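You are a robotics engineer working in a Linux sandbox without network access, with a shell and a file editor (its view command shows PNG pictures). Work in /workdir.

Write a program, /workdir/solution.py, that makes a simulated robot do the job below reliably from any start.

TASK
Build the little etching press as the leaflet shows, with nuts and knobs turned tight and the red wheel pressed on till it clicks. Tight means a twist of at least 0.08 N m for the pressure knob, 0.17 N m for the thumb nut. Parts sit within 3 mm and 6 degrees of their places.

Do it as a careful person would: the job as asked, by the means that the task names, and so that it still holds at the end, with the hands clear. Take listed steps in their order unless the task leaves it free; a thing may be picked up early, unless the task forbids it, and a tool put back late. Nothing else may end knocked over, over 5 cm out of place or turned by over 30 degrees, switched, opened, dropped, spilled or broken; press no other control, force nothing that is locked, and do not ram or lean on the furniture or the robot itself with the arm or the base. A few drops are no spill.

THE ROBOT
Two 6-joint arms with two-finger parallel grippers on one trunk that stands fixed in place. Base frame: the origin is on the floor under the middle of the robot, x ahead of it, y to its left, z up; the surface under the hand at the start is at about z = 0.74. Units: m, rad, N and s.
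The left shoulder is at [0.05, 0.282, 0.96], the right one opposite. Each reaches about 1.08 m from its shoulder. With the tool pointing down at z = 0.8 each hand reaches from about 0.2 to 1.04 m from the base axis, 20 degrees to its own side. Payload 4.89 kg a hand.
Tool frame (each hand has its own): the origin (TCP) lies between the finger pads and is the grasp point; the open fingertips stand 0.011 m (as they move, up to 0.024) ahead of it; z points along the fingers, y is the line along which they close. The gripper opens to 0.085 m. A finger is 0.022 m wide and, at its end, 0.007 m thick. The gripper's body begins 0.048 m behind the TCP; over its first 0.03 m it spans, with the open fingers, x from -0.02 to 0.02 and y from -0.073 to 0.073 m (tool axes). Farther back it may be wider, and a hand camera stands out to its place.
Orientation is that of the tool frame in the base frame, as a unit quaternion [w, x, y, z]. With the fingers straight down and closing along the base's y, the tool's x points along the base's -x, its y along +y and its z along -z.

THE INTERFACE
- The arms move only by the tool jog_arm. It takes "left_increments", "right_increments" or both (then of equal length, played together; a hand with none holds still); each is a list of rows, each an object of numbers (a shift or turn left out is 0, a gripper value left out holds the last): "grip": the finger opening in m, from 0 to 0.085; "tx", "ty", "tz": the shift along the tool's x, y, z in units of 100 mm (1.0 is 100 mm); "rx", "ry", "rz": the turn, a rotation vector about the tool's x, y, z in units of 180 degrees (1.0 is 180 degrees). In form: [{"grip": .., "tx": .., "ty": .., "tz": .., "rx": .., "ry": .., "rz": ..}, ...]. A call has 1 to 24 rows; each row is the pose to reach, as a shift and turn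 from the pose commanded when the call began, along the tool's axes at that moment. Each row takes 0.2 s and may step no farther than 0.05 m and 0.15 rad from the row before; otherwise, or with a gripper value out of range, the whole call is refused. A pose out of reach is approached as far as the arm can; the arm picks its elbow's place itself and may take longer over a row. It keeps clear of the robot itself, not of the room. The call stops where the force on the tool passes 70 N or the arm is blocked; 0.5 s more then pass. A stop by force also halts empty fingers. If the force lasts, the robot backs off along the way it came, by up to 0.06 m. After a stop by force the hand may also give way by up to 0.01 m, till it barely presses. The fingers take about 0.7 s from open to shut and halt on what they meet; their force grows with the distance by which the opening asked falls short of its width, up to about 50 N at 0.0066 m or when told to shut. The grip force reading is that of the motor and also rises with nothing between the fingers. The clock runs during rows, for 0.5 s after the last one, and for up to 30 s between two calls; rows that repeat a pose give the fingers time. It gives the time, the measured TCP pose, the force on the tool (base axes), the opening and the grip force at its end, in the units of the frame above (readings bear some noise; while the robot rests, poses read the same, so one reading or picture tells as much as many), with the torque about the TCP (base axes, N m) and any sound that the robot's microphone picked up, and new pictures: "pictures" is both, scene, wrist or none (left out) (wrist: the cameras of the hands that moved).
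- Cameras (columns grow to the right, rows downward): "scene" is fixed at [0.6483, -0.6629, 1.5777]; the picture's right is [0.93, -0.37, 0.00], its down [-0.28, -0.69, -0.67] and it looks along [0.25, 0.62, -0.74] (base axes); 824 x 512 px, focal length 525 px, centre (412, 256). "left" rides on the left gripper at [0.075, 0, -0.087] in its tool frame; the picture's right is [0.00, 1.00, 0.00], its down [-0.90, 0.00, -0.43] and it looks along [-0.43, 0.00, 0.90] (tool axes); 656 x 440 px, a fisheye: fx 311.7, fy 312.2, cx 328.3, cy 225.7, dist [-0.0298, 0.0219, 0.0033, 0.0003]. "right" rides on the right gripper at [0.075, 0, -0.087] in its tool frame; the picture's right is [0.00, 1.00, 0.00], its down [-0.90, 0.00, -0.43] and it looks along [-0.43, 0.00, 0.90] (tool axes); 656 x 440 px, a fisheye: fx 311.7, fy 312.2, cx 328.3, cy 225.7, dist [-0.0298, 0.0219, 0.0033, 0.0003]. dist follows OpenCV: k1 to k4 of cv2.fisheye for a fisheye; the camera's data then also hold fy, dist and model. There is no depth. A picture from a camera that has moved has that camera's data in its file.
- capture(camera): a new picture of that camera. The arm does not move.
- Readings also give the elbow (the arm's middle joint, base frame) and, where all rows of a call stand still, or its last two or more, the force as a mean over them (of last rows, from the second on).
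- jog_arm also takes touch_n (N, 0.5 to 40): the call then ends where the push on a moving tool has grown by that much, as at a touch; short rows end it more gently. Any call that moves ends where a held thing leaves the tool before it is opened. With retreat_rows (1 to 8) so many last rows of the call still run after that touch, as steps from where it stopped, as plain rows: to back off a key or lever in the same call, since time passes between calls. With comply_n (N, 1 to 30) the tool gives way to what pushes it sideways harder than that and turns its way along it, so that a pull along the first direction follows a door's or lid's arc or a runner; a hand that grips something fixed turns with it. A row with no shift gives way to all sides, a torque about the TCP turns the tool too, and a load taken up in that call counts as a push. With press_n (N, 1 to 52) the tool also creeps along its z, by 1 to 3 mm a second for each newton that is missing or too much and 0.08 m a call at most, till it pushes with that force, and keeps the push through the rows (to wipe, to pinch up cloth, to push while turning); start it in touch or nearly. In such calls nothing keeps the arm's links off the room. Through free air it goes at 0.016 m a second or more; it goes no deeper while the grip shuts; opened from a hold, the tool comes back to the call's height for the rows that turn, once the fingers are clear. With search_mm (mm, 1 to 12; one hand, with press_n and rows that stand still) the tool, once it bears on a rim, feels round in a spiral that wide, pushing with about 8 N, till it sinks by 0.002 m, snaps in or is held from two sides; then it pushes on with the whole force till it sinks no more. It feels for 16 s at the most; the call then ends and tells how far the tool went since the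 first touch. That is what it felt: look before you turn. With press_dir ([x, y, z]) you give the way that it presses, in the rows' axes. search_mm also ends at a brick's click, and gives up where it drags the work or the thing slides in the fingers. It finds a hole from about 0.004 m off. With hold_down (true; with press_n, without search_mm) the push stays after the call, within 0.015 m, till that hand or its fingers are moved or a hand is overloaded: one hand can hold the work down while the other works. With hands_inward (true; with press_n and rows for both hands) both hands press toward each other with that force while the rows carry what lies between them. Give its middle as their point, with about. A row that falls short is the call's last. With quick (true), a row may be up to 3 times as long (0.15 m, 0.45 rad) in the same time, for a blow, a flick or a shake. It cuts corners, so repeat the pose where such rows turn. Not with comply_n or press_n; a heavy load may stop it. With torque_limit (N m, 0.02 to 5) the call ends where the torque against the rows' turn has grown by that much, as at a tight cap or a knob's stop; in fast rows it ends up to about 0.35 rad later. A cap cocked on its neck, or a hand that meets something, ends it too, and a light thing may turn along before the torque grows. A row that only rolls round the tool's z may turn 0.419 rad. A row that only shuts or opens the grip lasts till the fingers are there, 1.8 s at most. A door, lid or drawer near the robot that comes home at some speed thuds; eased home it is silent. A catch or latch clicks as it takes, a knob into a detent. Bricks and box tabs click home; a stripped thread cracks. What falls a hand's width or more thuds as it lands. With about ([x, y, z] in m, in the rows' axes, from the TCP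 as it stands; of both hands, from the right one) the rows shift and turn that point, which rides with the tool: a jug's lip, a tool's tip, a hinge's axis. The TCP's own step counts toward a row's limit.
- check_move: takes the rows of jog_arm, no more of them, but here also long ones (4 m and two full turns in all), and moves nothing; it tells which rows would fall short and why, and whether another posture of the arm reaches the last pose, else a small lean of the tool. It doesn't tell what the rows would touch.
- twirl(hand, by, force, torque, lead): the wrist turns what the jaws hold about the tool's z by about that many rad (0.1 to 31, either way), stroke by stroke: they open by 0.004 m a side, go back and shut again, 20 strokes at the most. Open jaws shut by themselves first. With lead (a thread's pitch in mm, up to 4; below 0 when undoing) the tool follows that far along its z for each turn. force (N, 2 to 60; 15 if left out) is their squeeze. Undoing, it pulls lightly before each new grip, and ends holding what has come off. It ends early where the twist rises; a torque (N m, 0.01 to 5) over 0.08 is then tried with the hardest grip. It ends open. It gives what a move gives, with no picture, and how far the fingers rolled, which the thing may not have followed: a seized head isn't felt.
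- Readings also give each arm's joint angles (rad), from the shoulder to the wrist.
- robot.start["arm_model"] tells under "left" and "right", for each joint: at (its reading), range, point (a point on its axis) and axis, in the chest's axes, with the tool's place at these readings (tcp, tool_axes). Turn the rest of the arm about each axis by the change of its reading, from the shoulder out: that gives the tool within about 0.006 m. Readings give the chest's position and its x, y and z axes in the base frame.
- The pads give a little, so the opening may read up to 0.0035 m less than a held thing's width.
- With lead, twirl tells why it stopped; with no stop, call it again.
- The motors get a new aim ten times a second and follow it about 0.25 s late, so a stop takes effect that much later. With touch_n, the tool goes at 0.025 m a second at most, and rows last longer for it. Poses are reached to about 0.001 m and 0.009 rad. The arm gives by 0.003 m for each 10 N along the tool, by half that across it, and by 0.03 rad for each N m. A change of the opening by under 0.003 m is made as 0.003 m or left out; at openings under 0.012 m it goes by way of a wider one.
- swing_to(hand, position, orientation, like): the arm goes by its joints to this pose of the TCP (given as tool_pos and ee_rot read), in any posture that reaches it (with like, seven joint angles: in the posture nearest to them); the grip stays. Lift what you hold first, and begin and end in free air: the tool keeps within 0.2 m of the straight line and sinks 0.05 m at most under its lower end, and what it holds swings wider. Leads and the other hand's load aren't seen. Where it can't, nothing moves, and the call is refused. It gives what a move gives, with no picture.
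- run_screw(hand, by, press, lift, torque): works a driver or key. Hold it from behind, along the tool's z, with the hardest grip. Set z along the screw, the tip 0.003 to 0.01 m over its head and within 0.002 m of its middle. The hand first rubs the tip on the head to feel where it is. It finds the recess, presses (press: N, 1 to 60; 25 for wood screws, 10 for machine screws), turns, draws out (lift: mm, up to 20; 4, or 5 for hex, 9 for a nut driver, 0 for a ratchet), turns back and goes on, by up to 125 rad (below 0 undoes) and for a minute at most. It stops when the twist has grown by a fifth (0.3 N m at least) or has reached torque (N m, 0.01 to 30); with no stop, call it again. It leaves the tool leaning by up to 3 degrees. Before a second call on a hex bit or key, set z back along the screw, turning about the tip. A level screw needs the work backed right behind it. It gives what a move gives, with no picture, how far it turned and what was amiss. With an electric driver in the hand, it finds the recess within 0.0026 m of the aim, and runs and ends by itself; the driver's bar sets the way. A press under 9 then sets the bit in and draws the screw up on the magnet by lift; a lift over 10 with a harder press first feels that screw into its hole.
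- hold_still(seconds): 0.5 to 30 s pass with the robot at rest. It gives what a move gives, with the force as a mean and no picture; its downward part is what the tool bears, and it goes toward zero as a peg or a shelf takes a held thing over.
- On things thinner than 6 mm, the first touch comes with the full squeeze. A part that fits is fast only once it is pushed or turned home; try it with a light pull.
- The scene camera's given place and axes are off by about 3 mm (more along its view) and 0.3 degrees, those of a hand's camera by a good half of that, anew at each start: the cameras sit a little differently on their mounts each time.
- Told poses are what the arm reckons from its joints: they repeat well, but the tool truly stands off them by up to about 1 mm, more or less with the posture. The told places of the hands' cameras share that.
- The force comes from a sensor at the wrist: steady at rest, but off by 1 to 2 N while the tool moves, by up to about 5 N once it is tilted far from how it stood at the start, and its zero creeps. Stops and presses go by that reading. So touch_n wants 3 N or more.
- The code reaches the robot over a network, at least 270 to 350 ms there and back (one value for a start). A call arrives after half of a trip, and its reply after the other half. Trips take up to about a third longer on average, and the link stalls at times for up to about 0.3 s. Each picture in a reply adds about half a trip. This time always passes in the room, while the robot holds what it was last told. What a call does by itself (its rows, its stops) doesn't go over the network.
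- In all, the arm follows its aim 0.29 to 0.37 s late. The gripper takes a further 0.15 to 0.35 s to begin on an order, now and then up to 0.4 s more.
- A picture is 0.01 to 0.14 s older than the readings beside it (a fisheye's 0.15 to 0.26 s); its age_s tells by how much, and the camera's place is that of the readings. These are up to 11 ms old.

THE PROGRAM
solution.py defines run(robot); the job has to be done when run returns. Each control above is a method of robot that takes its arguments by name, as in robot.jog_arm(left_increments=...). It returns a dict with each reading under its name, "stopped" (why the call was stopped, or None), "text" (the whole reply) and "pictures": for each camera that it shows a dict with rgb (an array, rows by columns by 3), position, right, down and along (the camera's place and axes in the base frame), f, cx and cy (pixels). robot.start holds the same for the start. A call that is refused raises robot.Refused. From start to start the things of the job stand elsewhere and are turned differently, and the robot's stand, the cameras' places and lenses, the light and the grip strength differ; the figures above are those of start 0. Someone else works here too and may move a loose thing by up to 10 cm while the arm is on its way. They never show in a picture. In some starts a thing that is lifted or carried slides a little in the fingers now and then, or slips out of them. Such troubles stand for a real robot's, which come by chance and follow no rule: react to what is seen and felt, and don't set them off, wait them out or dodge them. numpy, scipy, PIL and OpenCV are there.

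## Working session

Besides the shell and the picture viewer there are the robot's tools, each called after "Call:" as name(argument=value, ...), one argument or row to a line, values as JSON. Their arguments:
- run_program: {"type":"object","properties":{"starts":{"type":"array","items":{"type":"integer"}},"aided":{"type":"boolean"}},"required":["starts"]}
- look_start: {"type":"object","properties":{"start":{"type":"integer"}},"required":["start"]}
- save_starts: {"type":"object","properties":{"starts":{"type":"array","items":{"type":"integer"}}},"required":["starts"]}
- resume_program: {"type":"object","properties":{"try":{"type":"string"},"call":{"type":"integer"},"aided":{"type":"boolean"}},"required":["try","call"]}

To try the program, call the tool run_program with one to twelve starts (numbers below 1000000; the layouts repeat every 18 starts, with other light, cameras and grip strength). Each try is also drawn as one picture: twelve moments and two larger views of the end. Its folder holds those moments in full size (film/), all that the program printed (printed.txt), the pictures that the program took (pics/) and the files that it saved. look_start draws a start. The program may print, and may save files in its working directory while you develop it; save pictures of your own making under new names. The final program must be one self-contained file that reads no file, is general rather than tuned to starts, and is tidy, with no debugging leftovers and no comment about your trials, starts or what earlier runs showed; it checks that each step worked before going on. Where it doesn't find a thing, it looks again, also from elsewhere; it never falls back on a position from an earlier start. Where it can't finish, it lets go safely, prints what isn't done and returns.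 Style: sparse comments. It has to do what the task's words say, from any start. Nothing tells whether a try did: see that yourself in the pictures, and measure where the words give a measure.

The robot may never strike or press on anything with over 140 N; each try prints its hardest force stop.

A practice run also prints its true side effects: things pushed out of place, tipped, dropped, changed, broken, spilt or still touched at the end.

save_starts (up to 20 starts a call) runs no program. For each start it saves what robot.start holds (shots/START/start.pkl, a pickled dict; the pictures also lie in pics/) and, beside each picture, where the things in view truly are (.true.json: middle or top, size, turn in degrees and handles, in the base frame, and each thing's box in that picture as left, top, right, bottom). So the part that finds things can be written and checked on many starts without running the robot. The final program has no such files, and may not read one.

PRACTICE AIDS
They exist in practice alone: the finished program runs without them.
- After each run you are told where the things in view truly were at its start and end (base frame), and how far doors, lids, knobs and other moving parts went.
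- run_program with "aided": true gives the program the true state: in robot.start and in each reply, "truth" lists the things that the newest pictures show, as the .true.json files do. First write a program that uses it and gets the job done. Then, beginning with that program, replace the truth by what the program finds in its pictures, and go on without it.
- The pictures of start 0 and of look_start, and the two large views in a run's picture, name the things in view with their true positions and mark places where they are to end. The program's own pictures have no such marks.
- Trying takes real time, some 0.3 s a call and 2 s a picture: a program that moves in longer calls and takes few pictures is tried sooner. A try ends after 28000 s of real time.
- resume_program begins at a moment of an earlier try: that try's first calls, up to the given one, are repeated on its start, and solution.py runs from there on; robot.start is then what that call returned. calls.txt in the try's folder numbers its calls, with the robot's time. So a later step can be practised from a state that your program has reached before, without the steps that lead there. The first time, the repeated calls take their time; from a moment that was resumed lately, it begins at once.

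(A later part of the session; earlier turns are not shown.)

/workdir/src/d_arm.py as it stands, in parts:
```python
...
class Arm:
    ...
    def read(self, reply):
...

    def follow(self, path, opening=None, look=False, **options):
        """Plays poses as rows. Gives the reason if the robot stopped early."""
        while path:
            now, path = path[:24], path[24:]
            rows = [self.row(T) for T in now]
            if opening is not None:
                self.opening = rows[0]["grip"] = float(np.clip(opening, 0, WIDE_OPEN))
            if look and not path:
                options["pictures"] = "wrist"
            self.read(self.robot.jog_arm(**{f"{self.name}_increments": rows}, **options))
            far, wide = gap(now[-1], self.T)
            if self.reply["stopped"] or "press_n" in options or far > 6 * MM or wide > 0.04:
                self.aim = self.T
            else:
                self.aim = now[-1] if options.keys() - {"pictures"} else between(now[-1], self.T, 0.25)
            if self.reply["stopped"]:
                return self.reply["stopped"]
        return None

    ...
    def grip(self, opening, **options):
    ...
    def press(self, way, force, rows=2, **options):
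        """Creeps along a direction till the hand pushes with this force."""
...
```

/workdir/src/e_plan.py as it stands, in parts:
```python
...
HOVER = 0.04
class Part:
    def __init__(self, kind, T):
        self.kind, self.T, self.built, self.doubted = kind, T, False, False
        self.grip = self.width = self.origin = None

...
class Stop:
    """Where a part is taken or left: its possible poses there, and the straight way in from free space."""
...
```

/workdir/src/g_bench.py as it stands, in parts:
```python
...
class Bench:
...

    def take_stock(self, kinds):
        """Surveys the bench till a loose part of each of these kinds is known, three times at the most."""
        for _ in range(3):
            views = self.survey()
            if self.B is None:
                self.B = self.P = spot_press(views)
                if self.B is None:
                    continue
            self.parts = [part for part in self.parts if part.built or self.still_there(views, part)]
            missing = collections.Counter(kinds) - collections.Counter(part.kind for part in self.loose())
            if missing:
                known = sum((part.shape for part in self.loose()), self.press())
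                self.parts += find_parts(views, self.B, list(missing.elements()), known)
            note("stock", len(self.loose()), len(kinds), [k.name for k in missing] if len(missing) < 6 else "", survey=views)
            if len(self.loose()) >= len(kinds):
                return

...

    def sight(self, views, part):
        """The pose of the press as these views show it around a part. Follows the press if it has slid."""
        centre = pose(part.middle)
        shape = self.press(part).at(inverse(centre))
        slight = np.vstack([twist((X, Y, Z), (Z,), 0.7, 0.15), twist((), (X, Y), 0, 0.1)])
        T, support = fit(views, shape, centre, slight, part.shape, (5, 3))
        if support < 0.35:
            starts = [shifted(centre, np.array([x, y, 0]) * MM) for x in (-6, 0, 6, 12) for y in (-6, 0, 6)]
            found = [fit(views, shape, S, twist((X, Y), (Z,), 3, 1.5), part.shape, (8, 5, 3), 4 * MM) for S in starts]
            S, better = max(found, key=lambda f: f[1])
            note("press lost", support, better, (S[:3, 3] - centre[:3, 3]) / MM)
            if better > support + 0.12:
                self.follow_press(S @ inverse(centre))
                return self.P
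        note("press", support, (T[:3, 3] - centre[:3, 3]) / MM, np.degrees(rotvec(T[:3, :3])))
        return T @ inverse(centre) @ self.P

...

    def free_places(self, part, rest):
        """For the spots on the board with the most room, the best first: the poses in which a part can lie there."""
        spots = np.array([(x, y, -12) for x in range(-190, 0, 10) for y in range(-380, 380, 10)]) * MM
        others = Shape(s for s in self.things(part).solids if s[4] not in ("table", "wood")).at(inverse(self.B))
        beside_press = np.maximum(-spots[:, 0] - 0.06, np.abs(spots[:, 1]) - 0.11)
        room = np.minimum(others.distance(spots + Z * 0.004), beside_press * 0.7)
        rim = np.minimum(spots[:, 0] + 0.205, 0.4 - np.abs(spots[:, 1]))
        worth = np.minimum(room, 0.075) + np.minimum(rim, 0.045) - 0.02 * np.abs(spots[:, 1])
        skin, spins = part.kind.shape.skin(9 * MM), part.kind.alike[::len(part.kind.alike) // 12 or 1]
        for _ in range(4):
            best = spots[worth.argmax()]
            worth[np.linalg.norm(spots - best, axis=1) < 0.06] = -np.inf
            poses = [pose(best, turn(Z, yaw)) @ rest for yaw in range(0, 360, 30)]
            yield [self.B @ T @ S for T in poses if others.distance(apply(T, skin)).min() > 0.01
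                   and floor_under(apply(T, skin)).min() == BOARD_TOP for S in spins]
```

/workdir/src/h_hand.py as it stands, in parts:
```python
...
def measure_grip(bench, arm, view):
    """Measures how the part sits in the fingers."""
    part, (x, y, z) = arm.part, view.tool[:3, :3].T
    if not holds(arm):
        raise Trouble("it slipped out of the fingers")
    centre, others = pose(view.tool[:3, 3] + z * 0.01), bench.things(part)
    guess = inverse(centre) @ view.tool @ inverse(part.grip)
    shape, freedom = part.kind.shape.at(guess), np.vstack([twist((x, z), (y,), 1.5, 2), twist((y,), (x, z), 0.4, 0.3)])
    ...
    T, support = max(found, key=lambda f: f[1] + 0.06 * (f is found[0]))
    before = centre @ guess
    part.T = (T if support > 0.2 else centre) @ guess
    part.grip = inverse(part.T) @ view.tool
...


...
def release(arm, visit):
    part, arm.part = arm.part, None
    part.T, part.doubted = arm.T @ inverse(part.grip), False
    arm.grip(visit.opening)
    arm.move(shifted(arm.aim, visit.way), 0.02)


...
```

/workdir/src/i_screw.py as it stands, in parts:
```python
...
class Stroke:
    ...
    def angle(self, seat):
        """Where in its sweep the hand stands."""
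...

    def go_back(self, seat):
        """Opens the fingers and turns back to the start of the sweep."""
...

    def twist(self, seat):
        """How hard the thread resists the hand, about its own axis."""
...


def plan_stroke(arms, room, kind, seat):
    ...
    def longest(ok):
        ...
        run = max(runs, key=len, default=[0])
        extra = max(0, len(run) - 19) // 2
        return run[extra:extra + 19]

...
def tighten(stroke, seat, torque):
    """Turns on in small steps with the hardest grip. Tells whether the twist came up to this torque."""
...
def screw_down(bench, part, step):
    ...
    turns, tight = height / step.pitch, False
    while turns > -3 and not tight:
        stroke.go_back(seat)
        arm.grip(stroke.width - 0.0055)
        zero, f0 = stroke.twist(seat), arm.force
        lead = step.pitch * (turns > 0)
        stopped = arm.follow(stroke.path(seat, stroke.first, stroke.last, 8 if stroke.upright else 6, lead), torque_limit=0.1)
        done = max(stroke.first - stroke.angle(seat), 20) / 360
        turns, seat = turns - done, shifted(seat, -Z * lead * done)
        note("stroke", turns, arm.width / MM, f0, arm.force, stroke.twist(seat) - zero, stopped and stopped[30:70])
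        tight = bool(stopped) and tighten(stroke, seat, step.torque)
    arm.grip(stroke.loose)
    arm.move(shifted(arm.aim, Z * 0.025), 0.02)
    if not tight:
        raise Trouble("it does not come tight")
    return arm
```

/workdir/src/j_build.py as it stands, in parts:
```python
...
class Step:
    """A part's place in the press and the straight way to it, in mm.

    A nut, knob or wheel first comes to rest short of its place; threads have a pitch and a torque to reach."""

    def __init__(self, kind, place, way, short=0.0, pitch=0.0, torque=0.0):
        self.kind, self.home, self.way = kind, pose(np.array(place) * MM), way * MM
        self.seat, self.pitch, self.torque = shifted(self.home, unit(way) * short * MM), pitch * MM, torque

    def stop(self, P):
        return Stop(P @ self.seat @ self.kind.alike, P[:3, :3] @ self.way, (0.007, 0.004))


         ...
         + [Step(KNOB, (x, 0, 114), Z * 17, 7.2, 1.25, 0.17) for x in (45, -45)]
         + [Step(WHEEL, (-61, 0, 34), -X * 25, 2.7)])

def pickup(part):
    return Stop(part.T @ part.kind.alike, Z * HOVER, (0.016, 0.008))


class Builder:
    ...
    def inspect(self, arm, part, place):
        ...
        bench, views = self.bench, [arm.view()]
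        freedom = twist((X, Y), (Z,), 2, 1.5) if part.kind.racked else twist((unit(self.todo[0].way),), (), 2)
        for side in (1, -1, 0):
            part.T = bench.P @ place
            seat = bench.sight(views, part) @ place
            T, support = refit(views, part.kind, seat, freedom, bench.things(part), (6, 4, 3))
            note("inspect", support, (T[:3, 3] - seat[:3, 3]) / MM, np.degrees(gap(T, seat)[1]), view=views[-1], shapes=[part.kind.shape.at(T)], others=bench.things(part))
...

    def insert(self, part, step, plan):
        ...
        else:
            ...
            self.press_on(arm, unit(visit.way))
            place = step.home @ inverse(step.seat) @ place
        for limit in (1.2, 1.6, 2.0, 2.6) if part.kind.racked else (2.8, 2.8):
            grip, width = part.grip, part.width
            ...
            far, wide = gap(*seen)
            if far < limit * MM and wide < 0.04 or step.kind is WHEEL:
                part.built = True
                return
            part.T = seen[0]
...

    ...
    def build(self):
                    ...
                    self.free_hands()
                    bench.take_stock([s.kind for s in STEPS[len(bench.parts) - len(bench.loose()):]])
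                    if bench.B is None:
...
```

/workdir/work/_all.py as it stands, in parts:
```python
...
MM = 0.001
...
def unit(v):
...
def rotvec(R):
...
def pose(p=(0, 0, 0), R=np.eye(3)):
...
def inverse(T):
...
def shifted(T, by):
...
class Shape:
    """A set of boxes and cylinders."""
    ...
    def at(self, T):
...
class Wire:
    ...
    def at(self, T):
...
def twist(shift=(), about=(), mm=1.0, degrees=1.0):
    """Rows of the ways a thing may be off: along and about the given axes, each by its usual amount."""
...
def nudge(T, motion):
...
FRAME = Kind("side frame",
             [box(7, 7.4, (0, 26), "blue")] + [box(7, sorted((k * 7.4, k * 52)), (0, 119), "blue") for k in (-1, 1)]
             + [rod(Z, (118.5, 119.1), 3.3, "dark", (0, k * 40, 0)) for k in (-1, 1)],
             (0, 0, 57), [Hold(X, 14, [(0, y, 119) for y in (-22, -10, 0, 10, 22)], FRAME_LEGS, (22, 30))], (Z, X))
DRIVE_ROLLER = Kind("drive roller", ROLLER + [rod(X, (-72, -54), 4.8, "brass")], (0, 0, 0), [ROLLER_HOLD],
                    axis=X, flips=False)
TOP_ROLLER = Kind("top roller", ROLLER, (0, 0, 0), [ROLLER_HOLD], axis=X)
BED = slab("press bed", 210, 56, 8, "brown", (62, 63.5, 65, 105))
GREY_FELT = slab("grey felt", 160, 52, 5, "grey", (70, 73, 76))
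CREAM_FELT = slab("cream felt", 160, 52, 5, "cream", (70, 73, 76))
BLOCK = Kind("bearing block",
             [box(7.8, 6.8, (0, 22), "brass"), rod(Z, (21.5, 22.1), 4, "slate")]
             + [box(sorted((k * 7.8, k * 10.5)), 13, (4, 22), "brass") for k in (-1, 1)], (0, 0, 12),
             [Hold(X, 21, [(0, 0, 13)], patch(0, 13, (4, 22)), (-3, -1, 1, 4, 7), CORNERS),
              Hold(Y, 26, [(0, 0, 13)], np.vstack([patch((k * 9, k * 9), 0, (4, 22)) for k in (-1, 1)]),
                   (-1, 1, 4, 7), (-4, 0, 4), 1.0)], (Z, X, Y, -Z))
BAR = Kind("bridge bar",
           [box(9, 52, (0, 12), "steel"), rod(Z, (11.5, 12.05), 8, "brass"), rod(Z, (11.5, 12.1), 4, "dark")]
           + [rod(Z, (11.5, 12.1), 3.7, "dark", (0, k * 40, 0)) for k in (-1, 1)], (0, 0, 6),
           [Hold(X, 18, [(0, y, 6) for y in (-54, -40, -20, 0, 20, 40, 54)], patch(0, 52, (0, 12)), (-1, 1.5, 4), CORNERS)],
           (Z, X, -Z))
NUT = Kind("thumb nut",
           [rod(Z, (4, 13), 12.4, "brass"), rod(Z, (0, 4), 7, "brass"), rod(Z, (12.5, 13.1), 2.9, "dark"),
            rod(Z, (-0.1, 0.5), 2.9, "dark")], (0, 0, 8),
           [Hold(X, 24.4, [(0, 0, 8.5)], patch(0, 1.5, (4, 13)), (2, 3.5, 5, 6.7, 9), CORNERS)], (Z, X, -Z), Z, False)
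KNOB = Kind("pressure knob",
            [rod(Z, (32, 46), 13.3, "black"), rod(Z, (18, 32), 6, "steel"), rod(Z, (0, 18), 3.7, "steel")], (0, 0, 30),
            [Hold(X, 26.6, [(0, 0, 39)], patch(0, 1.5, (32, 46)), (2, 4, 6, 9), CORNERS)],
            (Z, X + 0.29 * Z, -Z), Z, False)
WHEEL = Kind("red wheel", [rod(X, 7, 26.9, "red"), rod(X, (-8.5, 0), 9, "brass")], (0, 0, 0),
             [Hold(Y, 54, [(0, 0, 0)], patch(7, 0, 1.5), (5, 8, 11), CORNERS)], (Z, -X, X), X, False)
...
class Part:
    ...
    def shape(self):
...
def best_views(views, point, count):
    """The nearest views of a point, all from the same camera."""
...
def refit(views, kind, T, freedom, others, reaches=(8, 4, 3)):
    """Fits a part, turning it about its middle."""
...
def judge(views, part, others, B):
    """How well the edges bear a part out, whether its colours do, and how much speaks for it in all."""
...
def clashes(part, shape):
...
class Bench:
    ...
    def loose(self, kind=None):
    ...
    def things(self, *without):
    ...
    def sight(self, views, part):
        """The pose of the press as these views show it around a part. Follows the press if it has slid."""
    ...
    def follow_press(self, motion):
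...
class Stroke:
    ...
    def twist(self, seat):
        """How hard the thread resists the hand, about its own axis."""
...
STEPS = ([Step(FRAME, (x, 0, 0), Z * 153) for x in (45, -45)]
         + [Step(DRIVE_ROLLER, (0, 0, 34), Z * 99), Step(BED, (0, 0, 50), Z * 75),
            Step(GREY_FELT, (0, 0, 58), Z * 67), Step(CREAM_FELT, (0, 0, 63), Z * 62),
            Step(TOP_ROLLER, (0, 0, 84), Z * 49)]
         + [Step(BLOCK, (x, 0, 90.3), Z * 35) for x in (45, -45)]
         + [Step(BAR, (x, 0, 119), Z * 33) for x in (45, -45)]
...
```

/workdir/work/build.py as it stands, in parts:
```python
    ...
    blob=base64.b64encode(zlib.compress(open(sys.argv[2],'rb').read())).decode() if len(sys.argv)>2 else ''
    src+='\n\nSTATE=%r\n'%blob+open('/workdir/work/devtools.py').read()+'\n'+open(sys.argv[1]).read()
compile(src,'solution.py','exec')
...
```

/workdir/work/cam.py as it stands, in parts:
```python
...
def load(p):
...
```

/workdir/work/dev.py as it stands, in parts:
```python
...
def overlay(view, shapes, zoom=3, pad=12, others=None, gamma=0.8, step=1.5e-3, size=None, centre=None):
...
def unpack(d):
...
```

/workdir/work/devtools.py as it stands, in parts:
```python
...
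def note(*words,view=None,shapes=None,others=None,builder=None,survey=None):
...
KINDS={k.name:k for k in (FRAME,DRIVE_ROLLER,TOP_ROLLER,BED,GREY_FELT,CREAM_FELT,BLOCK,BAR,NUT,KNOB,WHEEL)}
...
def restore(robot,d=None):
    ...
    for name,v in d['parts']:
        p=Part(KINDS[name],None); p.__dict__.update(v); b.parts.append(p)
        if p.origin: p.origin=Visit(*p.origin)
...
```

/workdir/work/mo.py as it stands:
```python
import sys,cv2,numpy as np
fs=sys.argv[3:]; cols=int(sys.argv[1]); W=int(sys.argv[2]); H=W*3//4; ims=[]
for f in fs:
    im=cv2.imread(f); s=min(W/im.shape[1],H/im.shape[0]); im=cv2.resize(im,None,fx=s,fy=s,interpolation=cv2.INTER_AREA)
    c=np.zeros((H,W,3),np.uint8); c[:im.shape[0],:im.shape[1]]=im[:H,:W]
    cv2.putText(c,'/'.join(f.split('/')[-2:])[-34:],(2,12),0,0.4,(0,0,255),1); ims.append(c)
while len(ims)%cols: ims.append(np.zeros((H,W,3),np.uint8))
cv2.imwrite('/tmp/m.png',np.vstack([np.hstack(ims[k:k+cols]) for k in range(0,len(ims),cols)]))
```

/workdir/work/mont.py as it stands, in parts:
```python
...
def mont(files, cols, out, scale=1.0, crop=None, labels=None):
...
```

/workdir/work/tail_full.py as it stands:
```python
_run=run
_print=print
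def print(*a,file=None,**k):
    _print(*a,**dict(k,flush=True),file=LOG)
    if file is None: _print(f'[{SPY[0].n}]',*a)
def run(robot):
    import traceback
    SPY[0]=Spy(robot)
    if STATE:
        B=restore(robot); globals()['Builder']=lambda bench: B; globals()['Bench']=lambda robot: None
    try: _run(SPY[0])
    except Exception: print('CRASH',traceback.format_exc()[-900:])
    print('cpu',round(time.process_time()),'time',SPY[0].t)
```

View /tmp/m.png

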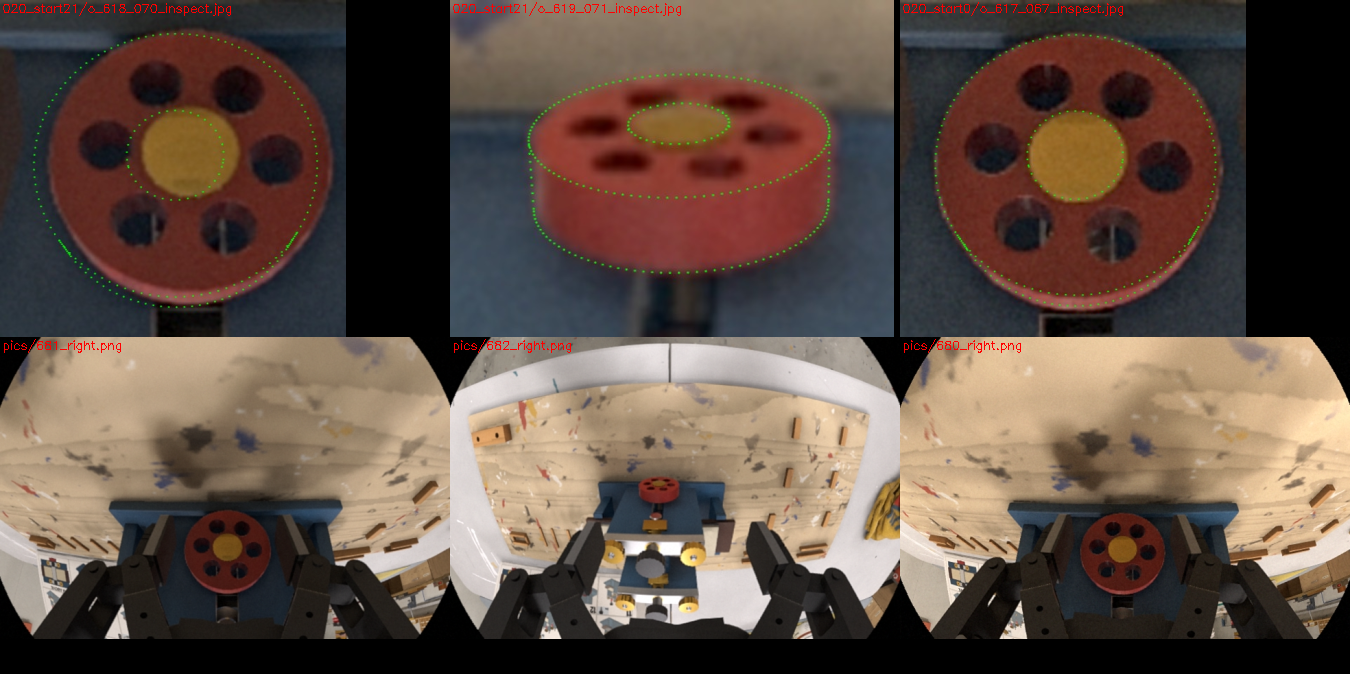

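```bash
cd /workdir/work; cat >> dev.py <<'EOF'
def loadv(f):
    f=glob.glob(f)[0]; d=pickle.load(open(f,'rb')); d['rgb']=cv2.imdecode(d['rgb'],1)
    v=unpack(d); v.hand=Shape(d['hand']); v.camera=d['camera']; v.shapes=[Shape(s) for s in d['shapes']]; v.others=d['others'] and Shape(d['others']); return v
def loadsv(f):
    out=[]
    for d in pickle.load(open(glob.glob(f)[0],'rb')):
        d['rgb']=cv2.imdecode(d['rgb'],1); v=unpack(d); v.camera=d['camera']; out.append(v)
    return out
KN={k.name:k for k in (FRAME,DRIVE_ROLLER,TOP_ROLLER,BED,GREY_FELT,CREAM_FELT,BLOCK,BAR,NUT,KNOB,WHEEL)}
def loadst(f):
    d=pickle.load(open(glob.glob(f)[0],'rb')); b=object.__new__(Bench); b.P,b.B,b.parts=d['P'],d['B'],[]
    for n,v in d['parts']:
        p=Part(KN[n],None); p.__dict__.update(v); b.parts.append(p)
    return b
_all.note=lambda *w,**k: print(*[f'{x:.2f}' if isinstance(x,(float,np.floating)) else x for x in w])
EOF
cat > t_wh.py <<'EOF'
from dev import *
ims=[]
for run,names in (('020_start21',['v_618*','v_619*']),('020_start0',['v_617*'])):
    b=loadst(f'../runs/{run}/st_*step_17*'); w=b.loose(WHEEL)[0]; w.T=b.P@STEPS[17].home
    for n in names:
        v=loadv(f'../runs/{run}/{n}')
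        P0=shifted(b.P,np.array([2.5,2.5,0])*MM); b.follow_press(P0@inverse(b.P)) if n==names[0] else None
        P=b.sight([v],w)
        for x in (-65,-63,-61,-59):
            T,s=refit([v],WHEEL,P@pose([x*MM,0,.034]),twist((X,),(),2),b.things(w),(6,4,3))
            T2,s2=refit([v],WHEEL,P@pose([x*MM,0,.034]),twist((X,Y,Z),(),2),b.things(w),(6,4,3))
            print(run,n,x,(inverse(P)@T)[:3,3]*1e3,round(s,2),(inverse(P)@T2)[:3,3]*1e3,round(s2,2))
        ims.append(overlay(v,[WHEEL.shape.at(P@STEPS[17].home),b.press(w).at(P@inverse(b.P))],size=(650,600),others=WHEEL.shape.at(P@STEPS[17].home)+b.press(w).at(P@inverse(b.P))))
mont(ims,2,'/tmp/m.png')
EOF
OMP_NUM_THREADS=1 python3 t_wh.py
```

```text
press 0.39 [ 0.17  0.23 -1.23] [-0.02 -0.    0.06]
020_start21 v_618* -65 [-62.91  -0.    34.  ] 0.39 [-65.53   0.74  35.23] 0.67
020_start21 v_618* -63 [-62.75  -0.    34.  ] 0.39 [-65.4    0.74  35.19] 0.67
020_start21 v_618* -61 [-62.53   0.    34.  ] 0.39 [-65.28   0.74  35.16] 0.66
020_start21 v_618* -59 [-62.33   0.    34.  ] 0.39 [-65.18   0.73  35.12] 0.66
press 0.51 [ 0.36  0.41 -0.05] [0.02 0.17 0.08]
020_start21 v_619* -65 [-65.24   0.    34.  ] 0.46 [-64.82   0.5   33.08] 0.5
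020_start21 v_619* -63 [-65.22   0.    33.99] 0.46 [-64.6    0.45  32.66] 0.5
020_start21 v_619* -61 [-65.19   0.    33.99] 0.46 [-64.33   0.42  32.16] 0.5
020_start21 v_619* -59 [-58.51  -0.    34.  ] 0.19 [-58.71   0.4   34.82] 0.19
press 0.44 [ 0.14 -0.19  0.19] [ 0.03 -0.   -0.04]
020_start0 v_617* -65 [-64.73  -0.    34.  ] 0.64 [-65.82   0.18  34.5 ] 0.71
020_start0 v_617* -63 [-64.68   0.    34.  ] 0.64 [-65.71   0.18  34.46] 0.71
020_start0 v_617* -61 [-64.64   0.    34.  ] 0.64 [-65.59   0.17  34.43] 0.71
020_start0 v_617* -59 [-64.59   0.    34.  ] 0.64 [-65.5    0.18  34.4 ] 0.7
```

View /tmp/m.png

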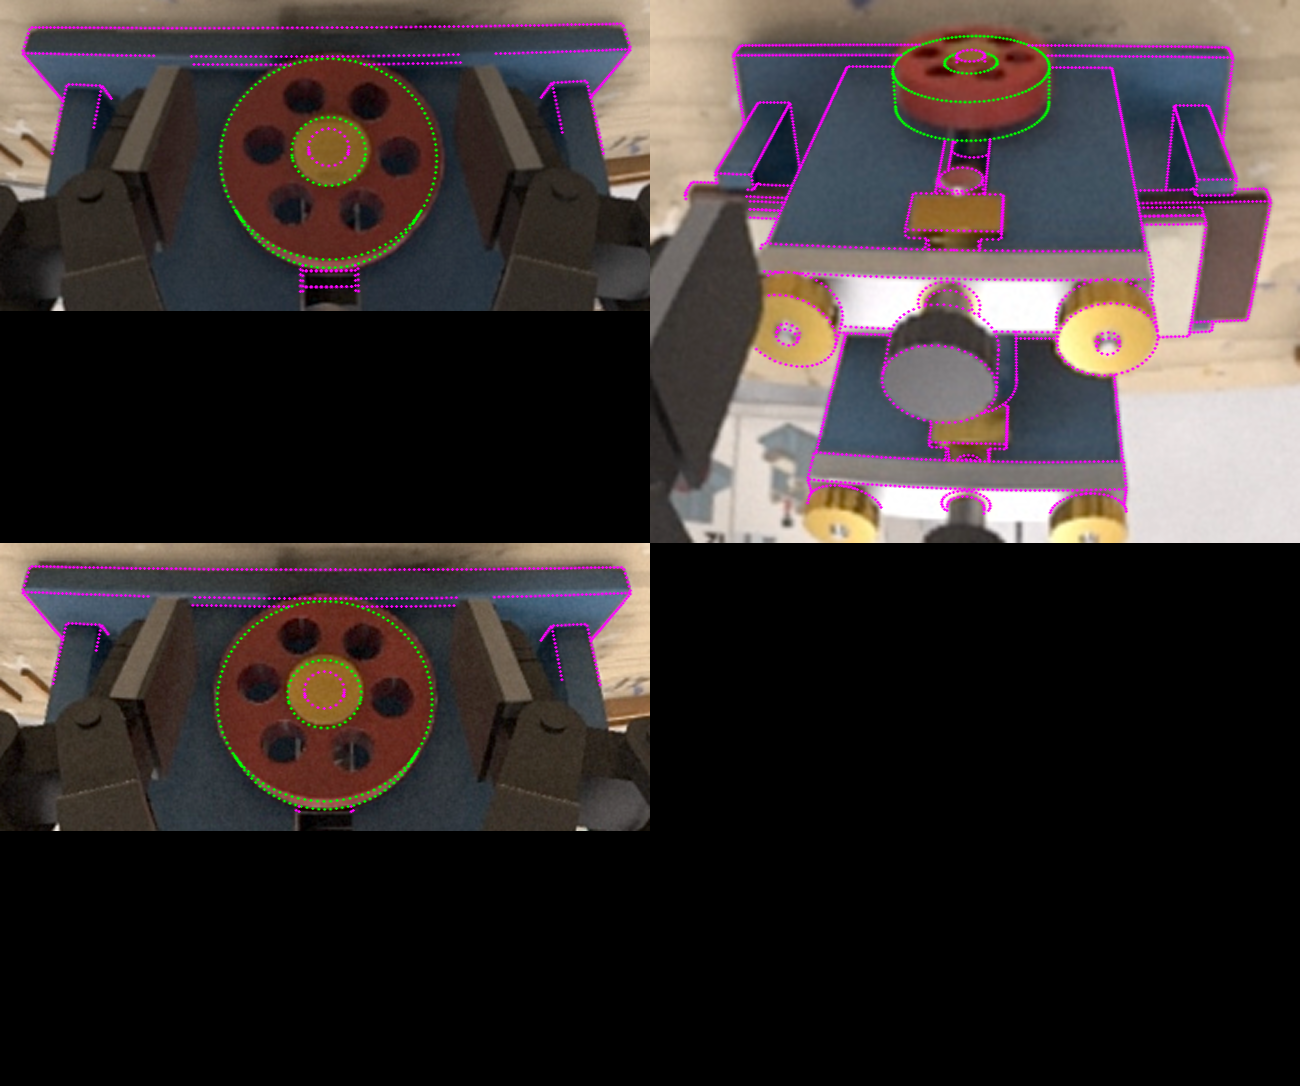

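```bash
cd /workdir
cat > work/ed.py <<'EOF'
def sub(f,a,b,n=1):
    f='/workdir/'+f; s=open(f).read(); assert s.count(a)>=1,(f,a); open(f,'w').write(s.replace(a,b) if n==0 else s.replace(a,b,n))
def cut(f,a,b,new):
    f='/workdir/'+f; s=open(f).read(); i=s.index(a); j=s.index(b,i) if b else len(s); open(f,'w').write(s[:i]+new+s[j:])
EOF
cd work; python3 - <<'EOF'
from ed import *
# arm: closing grip on the last row
sub('src/d_arm.py','def follow(self, path, opening=None, look=False, **options):','def follow(self, path, opening=None, look=False, closing=None, **options):')
sub('src/d_arm.py','''            if look and not path:
''','''            if closing is not None and not path:
                self.opening = rows[-1]["grip"] = float(closing)
            if look and not path:
''')
f='src/i_screw.py'
sub(f,'''        extra = max(0, len(run) - 19) // 2
        return run[extra:extra + 19]''','''        extra = max(0, len(run) - 31) // 2
        return run[extra:extra + 31]''')
cut(f,'    def go_back','    def twist','''    def go_back(self, seat, closing=None):
        """Opens the fingers and turns back to the start of the sweep."""
        back = self.path(seat, self.angle(seat), self.first, 24 if self.upright else 16)
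        self.arm.follow([self.arm.aim] + back + back[-1:] * 2, self.loose, closing=closing, quick=True)

''')
cut(f,'    while turns > -3','    arm.grip(stroke.loose)','''    while turns > -3 and not tight:
        stroke.go_back(seat, stroke.width - 0.0055)
        zero, f0 = stroke.twist(seat), arm.force
        lead, pace = step.pitch * (turns > 0), 24 if stroke.upright else 11
        free_to = max(stroke.last, stroke.first - 360 * max(0, turns - 0.1))
        path = stroke.path(seat, stroke.first, free_to, pace, lead)
        if free_to > stroke.last:
            path += stroke.path(shifted(seat, Z * lead * (free_to - stroke.first) / 360), free_to, stroke.last, 7, lead)
        stopped = arm.follow(path, torque_limit=0.1, quick=True)
        done = max(stroke.first - stroke.angle(seat), 20) / 360
        turns, seat = turns - done, shifted(seat, -Z * lead * done)
        note("stroke", turns, arm.width / MM, f0, arm.force, stroke.twist(seat) - zero, stopped and stopped[30:70])
        tight = bool(stopped) and tighten(stroke, seat, step.torque)
''')
f='src/j_build.py'
sub(f,'Step(WHEEL, (-61, 0, 34), -X * 25, 2.7)','Step(WHEEL, (-65, 0, 34), -X * 23)')
sub(f,'A nut, knob or wheel first comes to rest short of its place; threads have a pitch and a torque to reach.','A nut or knob comes to rest short of its place; it has a pitch, and a torque to reach.')
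sub(f,'''            place = step.home @ inverse(step.seat) @ place
''','')
sub(f,'Stop(part.T @ part.kind.alike, Z * HOVER, (0.016, 0.008))','Stop(part.T @ part.kind.alike, part.way, (0.016, 0.008, 0.004))')
sub('src/e_plan.py','''        self.kind, self.T, self.built, self.doubted = kind, T, False, False
''','''        self.kind, self.T, self.way, self.built, self.doubted = kind, T, Z * HOVER, False, False
''')
sub('src/h_hand.py','''part.T, part.doubted = arm.T @ inverse(part.grip), False''','''part.T, part.way, part.doubted = arm.T @ inverse(part.grip), visit.way, False''')
f='src/g_bench.py'
cut(f,'        note("press", support','    def free_places','''        note("press", support, (T[:3, 3] - centre[:3, 3]) / MM, np.degrees(rotvec(T[:3, :3])), (self.P[:3, 3] - self.B[:3, 3]) / MM)
        seen = T @ inverse(centre) @ self.P
        if support > 0.35:
            self.follow_press(seen, 0.4)
        return seen

    def follow_press(self, seen, share):
        """Lets the known press slide on the board, by a share of the way to where it is seen."""
        yaw = rotvec(seen[:3, :3] @ self.P[:3, :3].T) * Z
        P = nudge(self.P, share * np.r_[(seen - self.P)[:3, 3] * [1, 1, 0], yaw])
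        for part in self.parts:
            if part.built:
                part.T = P @ inverse(self.P) @ part.T
        self.P = P

''')
sub(f,'''                self.follow_press(S @ inverse(centre))
''','''                self.follow_press(S @ inverse(centre) @ self.P, 1)
''')
sub(f,'''    def take_stock(self, kinds):
        """Surveys the bench till a loose part of each of these kinds is known, three times at the most."""''','''    def take_stock(self, kinds, step):
        """Surveys the bench till a loose part of each of these kinds is known, three times at the most."""''')
sub(f,'''            note("stock"''','''            if len(self.loose(step.kind)) < kinds.count(step.kind):
                self.look_in_seat(views, step)
            note("stock"''')
sub(f,'''    def sight(self''','''    def look_in_seat(self, views, step):
        """Looks whether a missing part has dropped into its seat."""
        part = Part(step.kind, self.P @ step.seat)
        views, others = best_views(views, part.middle, 5), self.things()
        if len(views) > 1 and not clashes(part, others):
            part.T = refit(views, part.kind, self.sight(views, part) @ step.seat, step.play, others)[0]
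            edges, coloured, _ = judge(views, part, others, self.B)
            note("in seat", edges, coloured, (inverse(self.P) @ part.T)[:3, 3] / MM)
            if coloured and edges > 0.3:
                part.way = self.P[:3, :3] @ step.way
                self.parts.append(part)

    def sight(self''')
f='src/j_build.py'
sub(f,'''pitch * MM, torque
''','''pitch * MM, torque
        self.play = twist((X, Y), (Z,), 2, 1.5) if kind.racked else twist((unit(way),), (), 2)
''')
sub(f,'''        freedom = twist((X, Y), (Z,), 2, 1.5) if part.kind.racked else twist((unit(self.todo[0].way),), (), 2)
''','')
sub(f,'part.kind, seat, freedom, bench.things(part), (6, 4, 3))','part.kind, seat, self.todo[0].play, bench.things(part), (6, 4, 3))')
sub(f,'len(bench.loose()):]])','len(bench.loose()):]], step)')
sub(f,'''            if far < limit * MM and wide < 0.04 or step.kind is WHEEL:
''','''            if far < limit * MM and wide < 0.04 or step.kind is WHEEL:
                part.T = bench.P @ place
''')
sub('src/h_hand.py','''    before = centre @ guess
''','')
sub('work/devtools.py','''        p=Part(KINDS[name],None); p.__dict__.update(v); b.parts.append(p)''','''        p=Part(KINDS[name],None); p.__dict__.update(v); b.parts.append(p)''')
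s=open('tail_full.py').read()
open('tail_part.py','w').write(s+'''
_install=Builder.install
def install(self,step):
    if step.pitch: self.todo=self.todo[:1]; return
    _install(self,step)
Builder.install=install
''')
EOF
python3 build.py tail_part.py
```

```text
1767 lines
```

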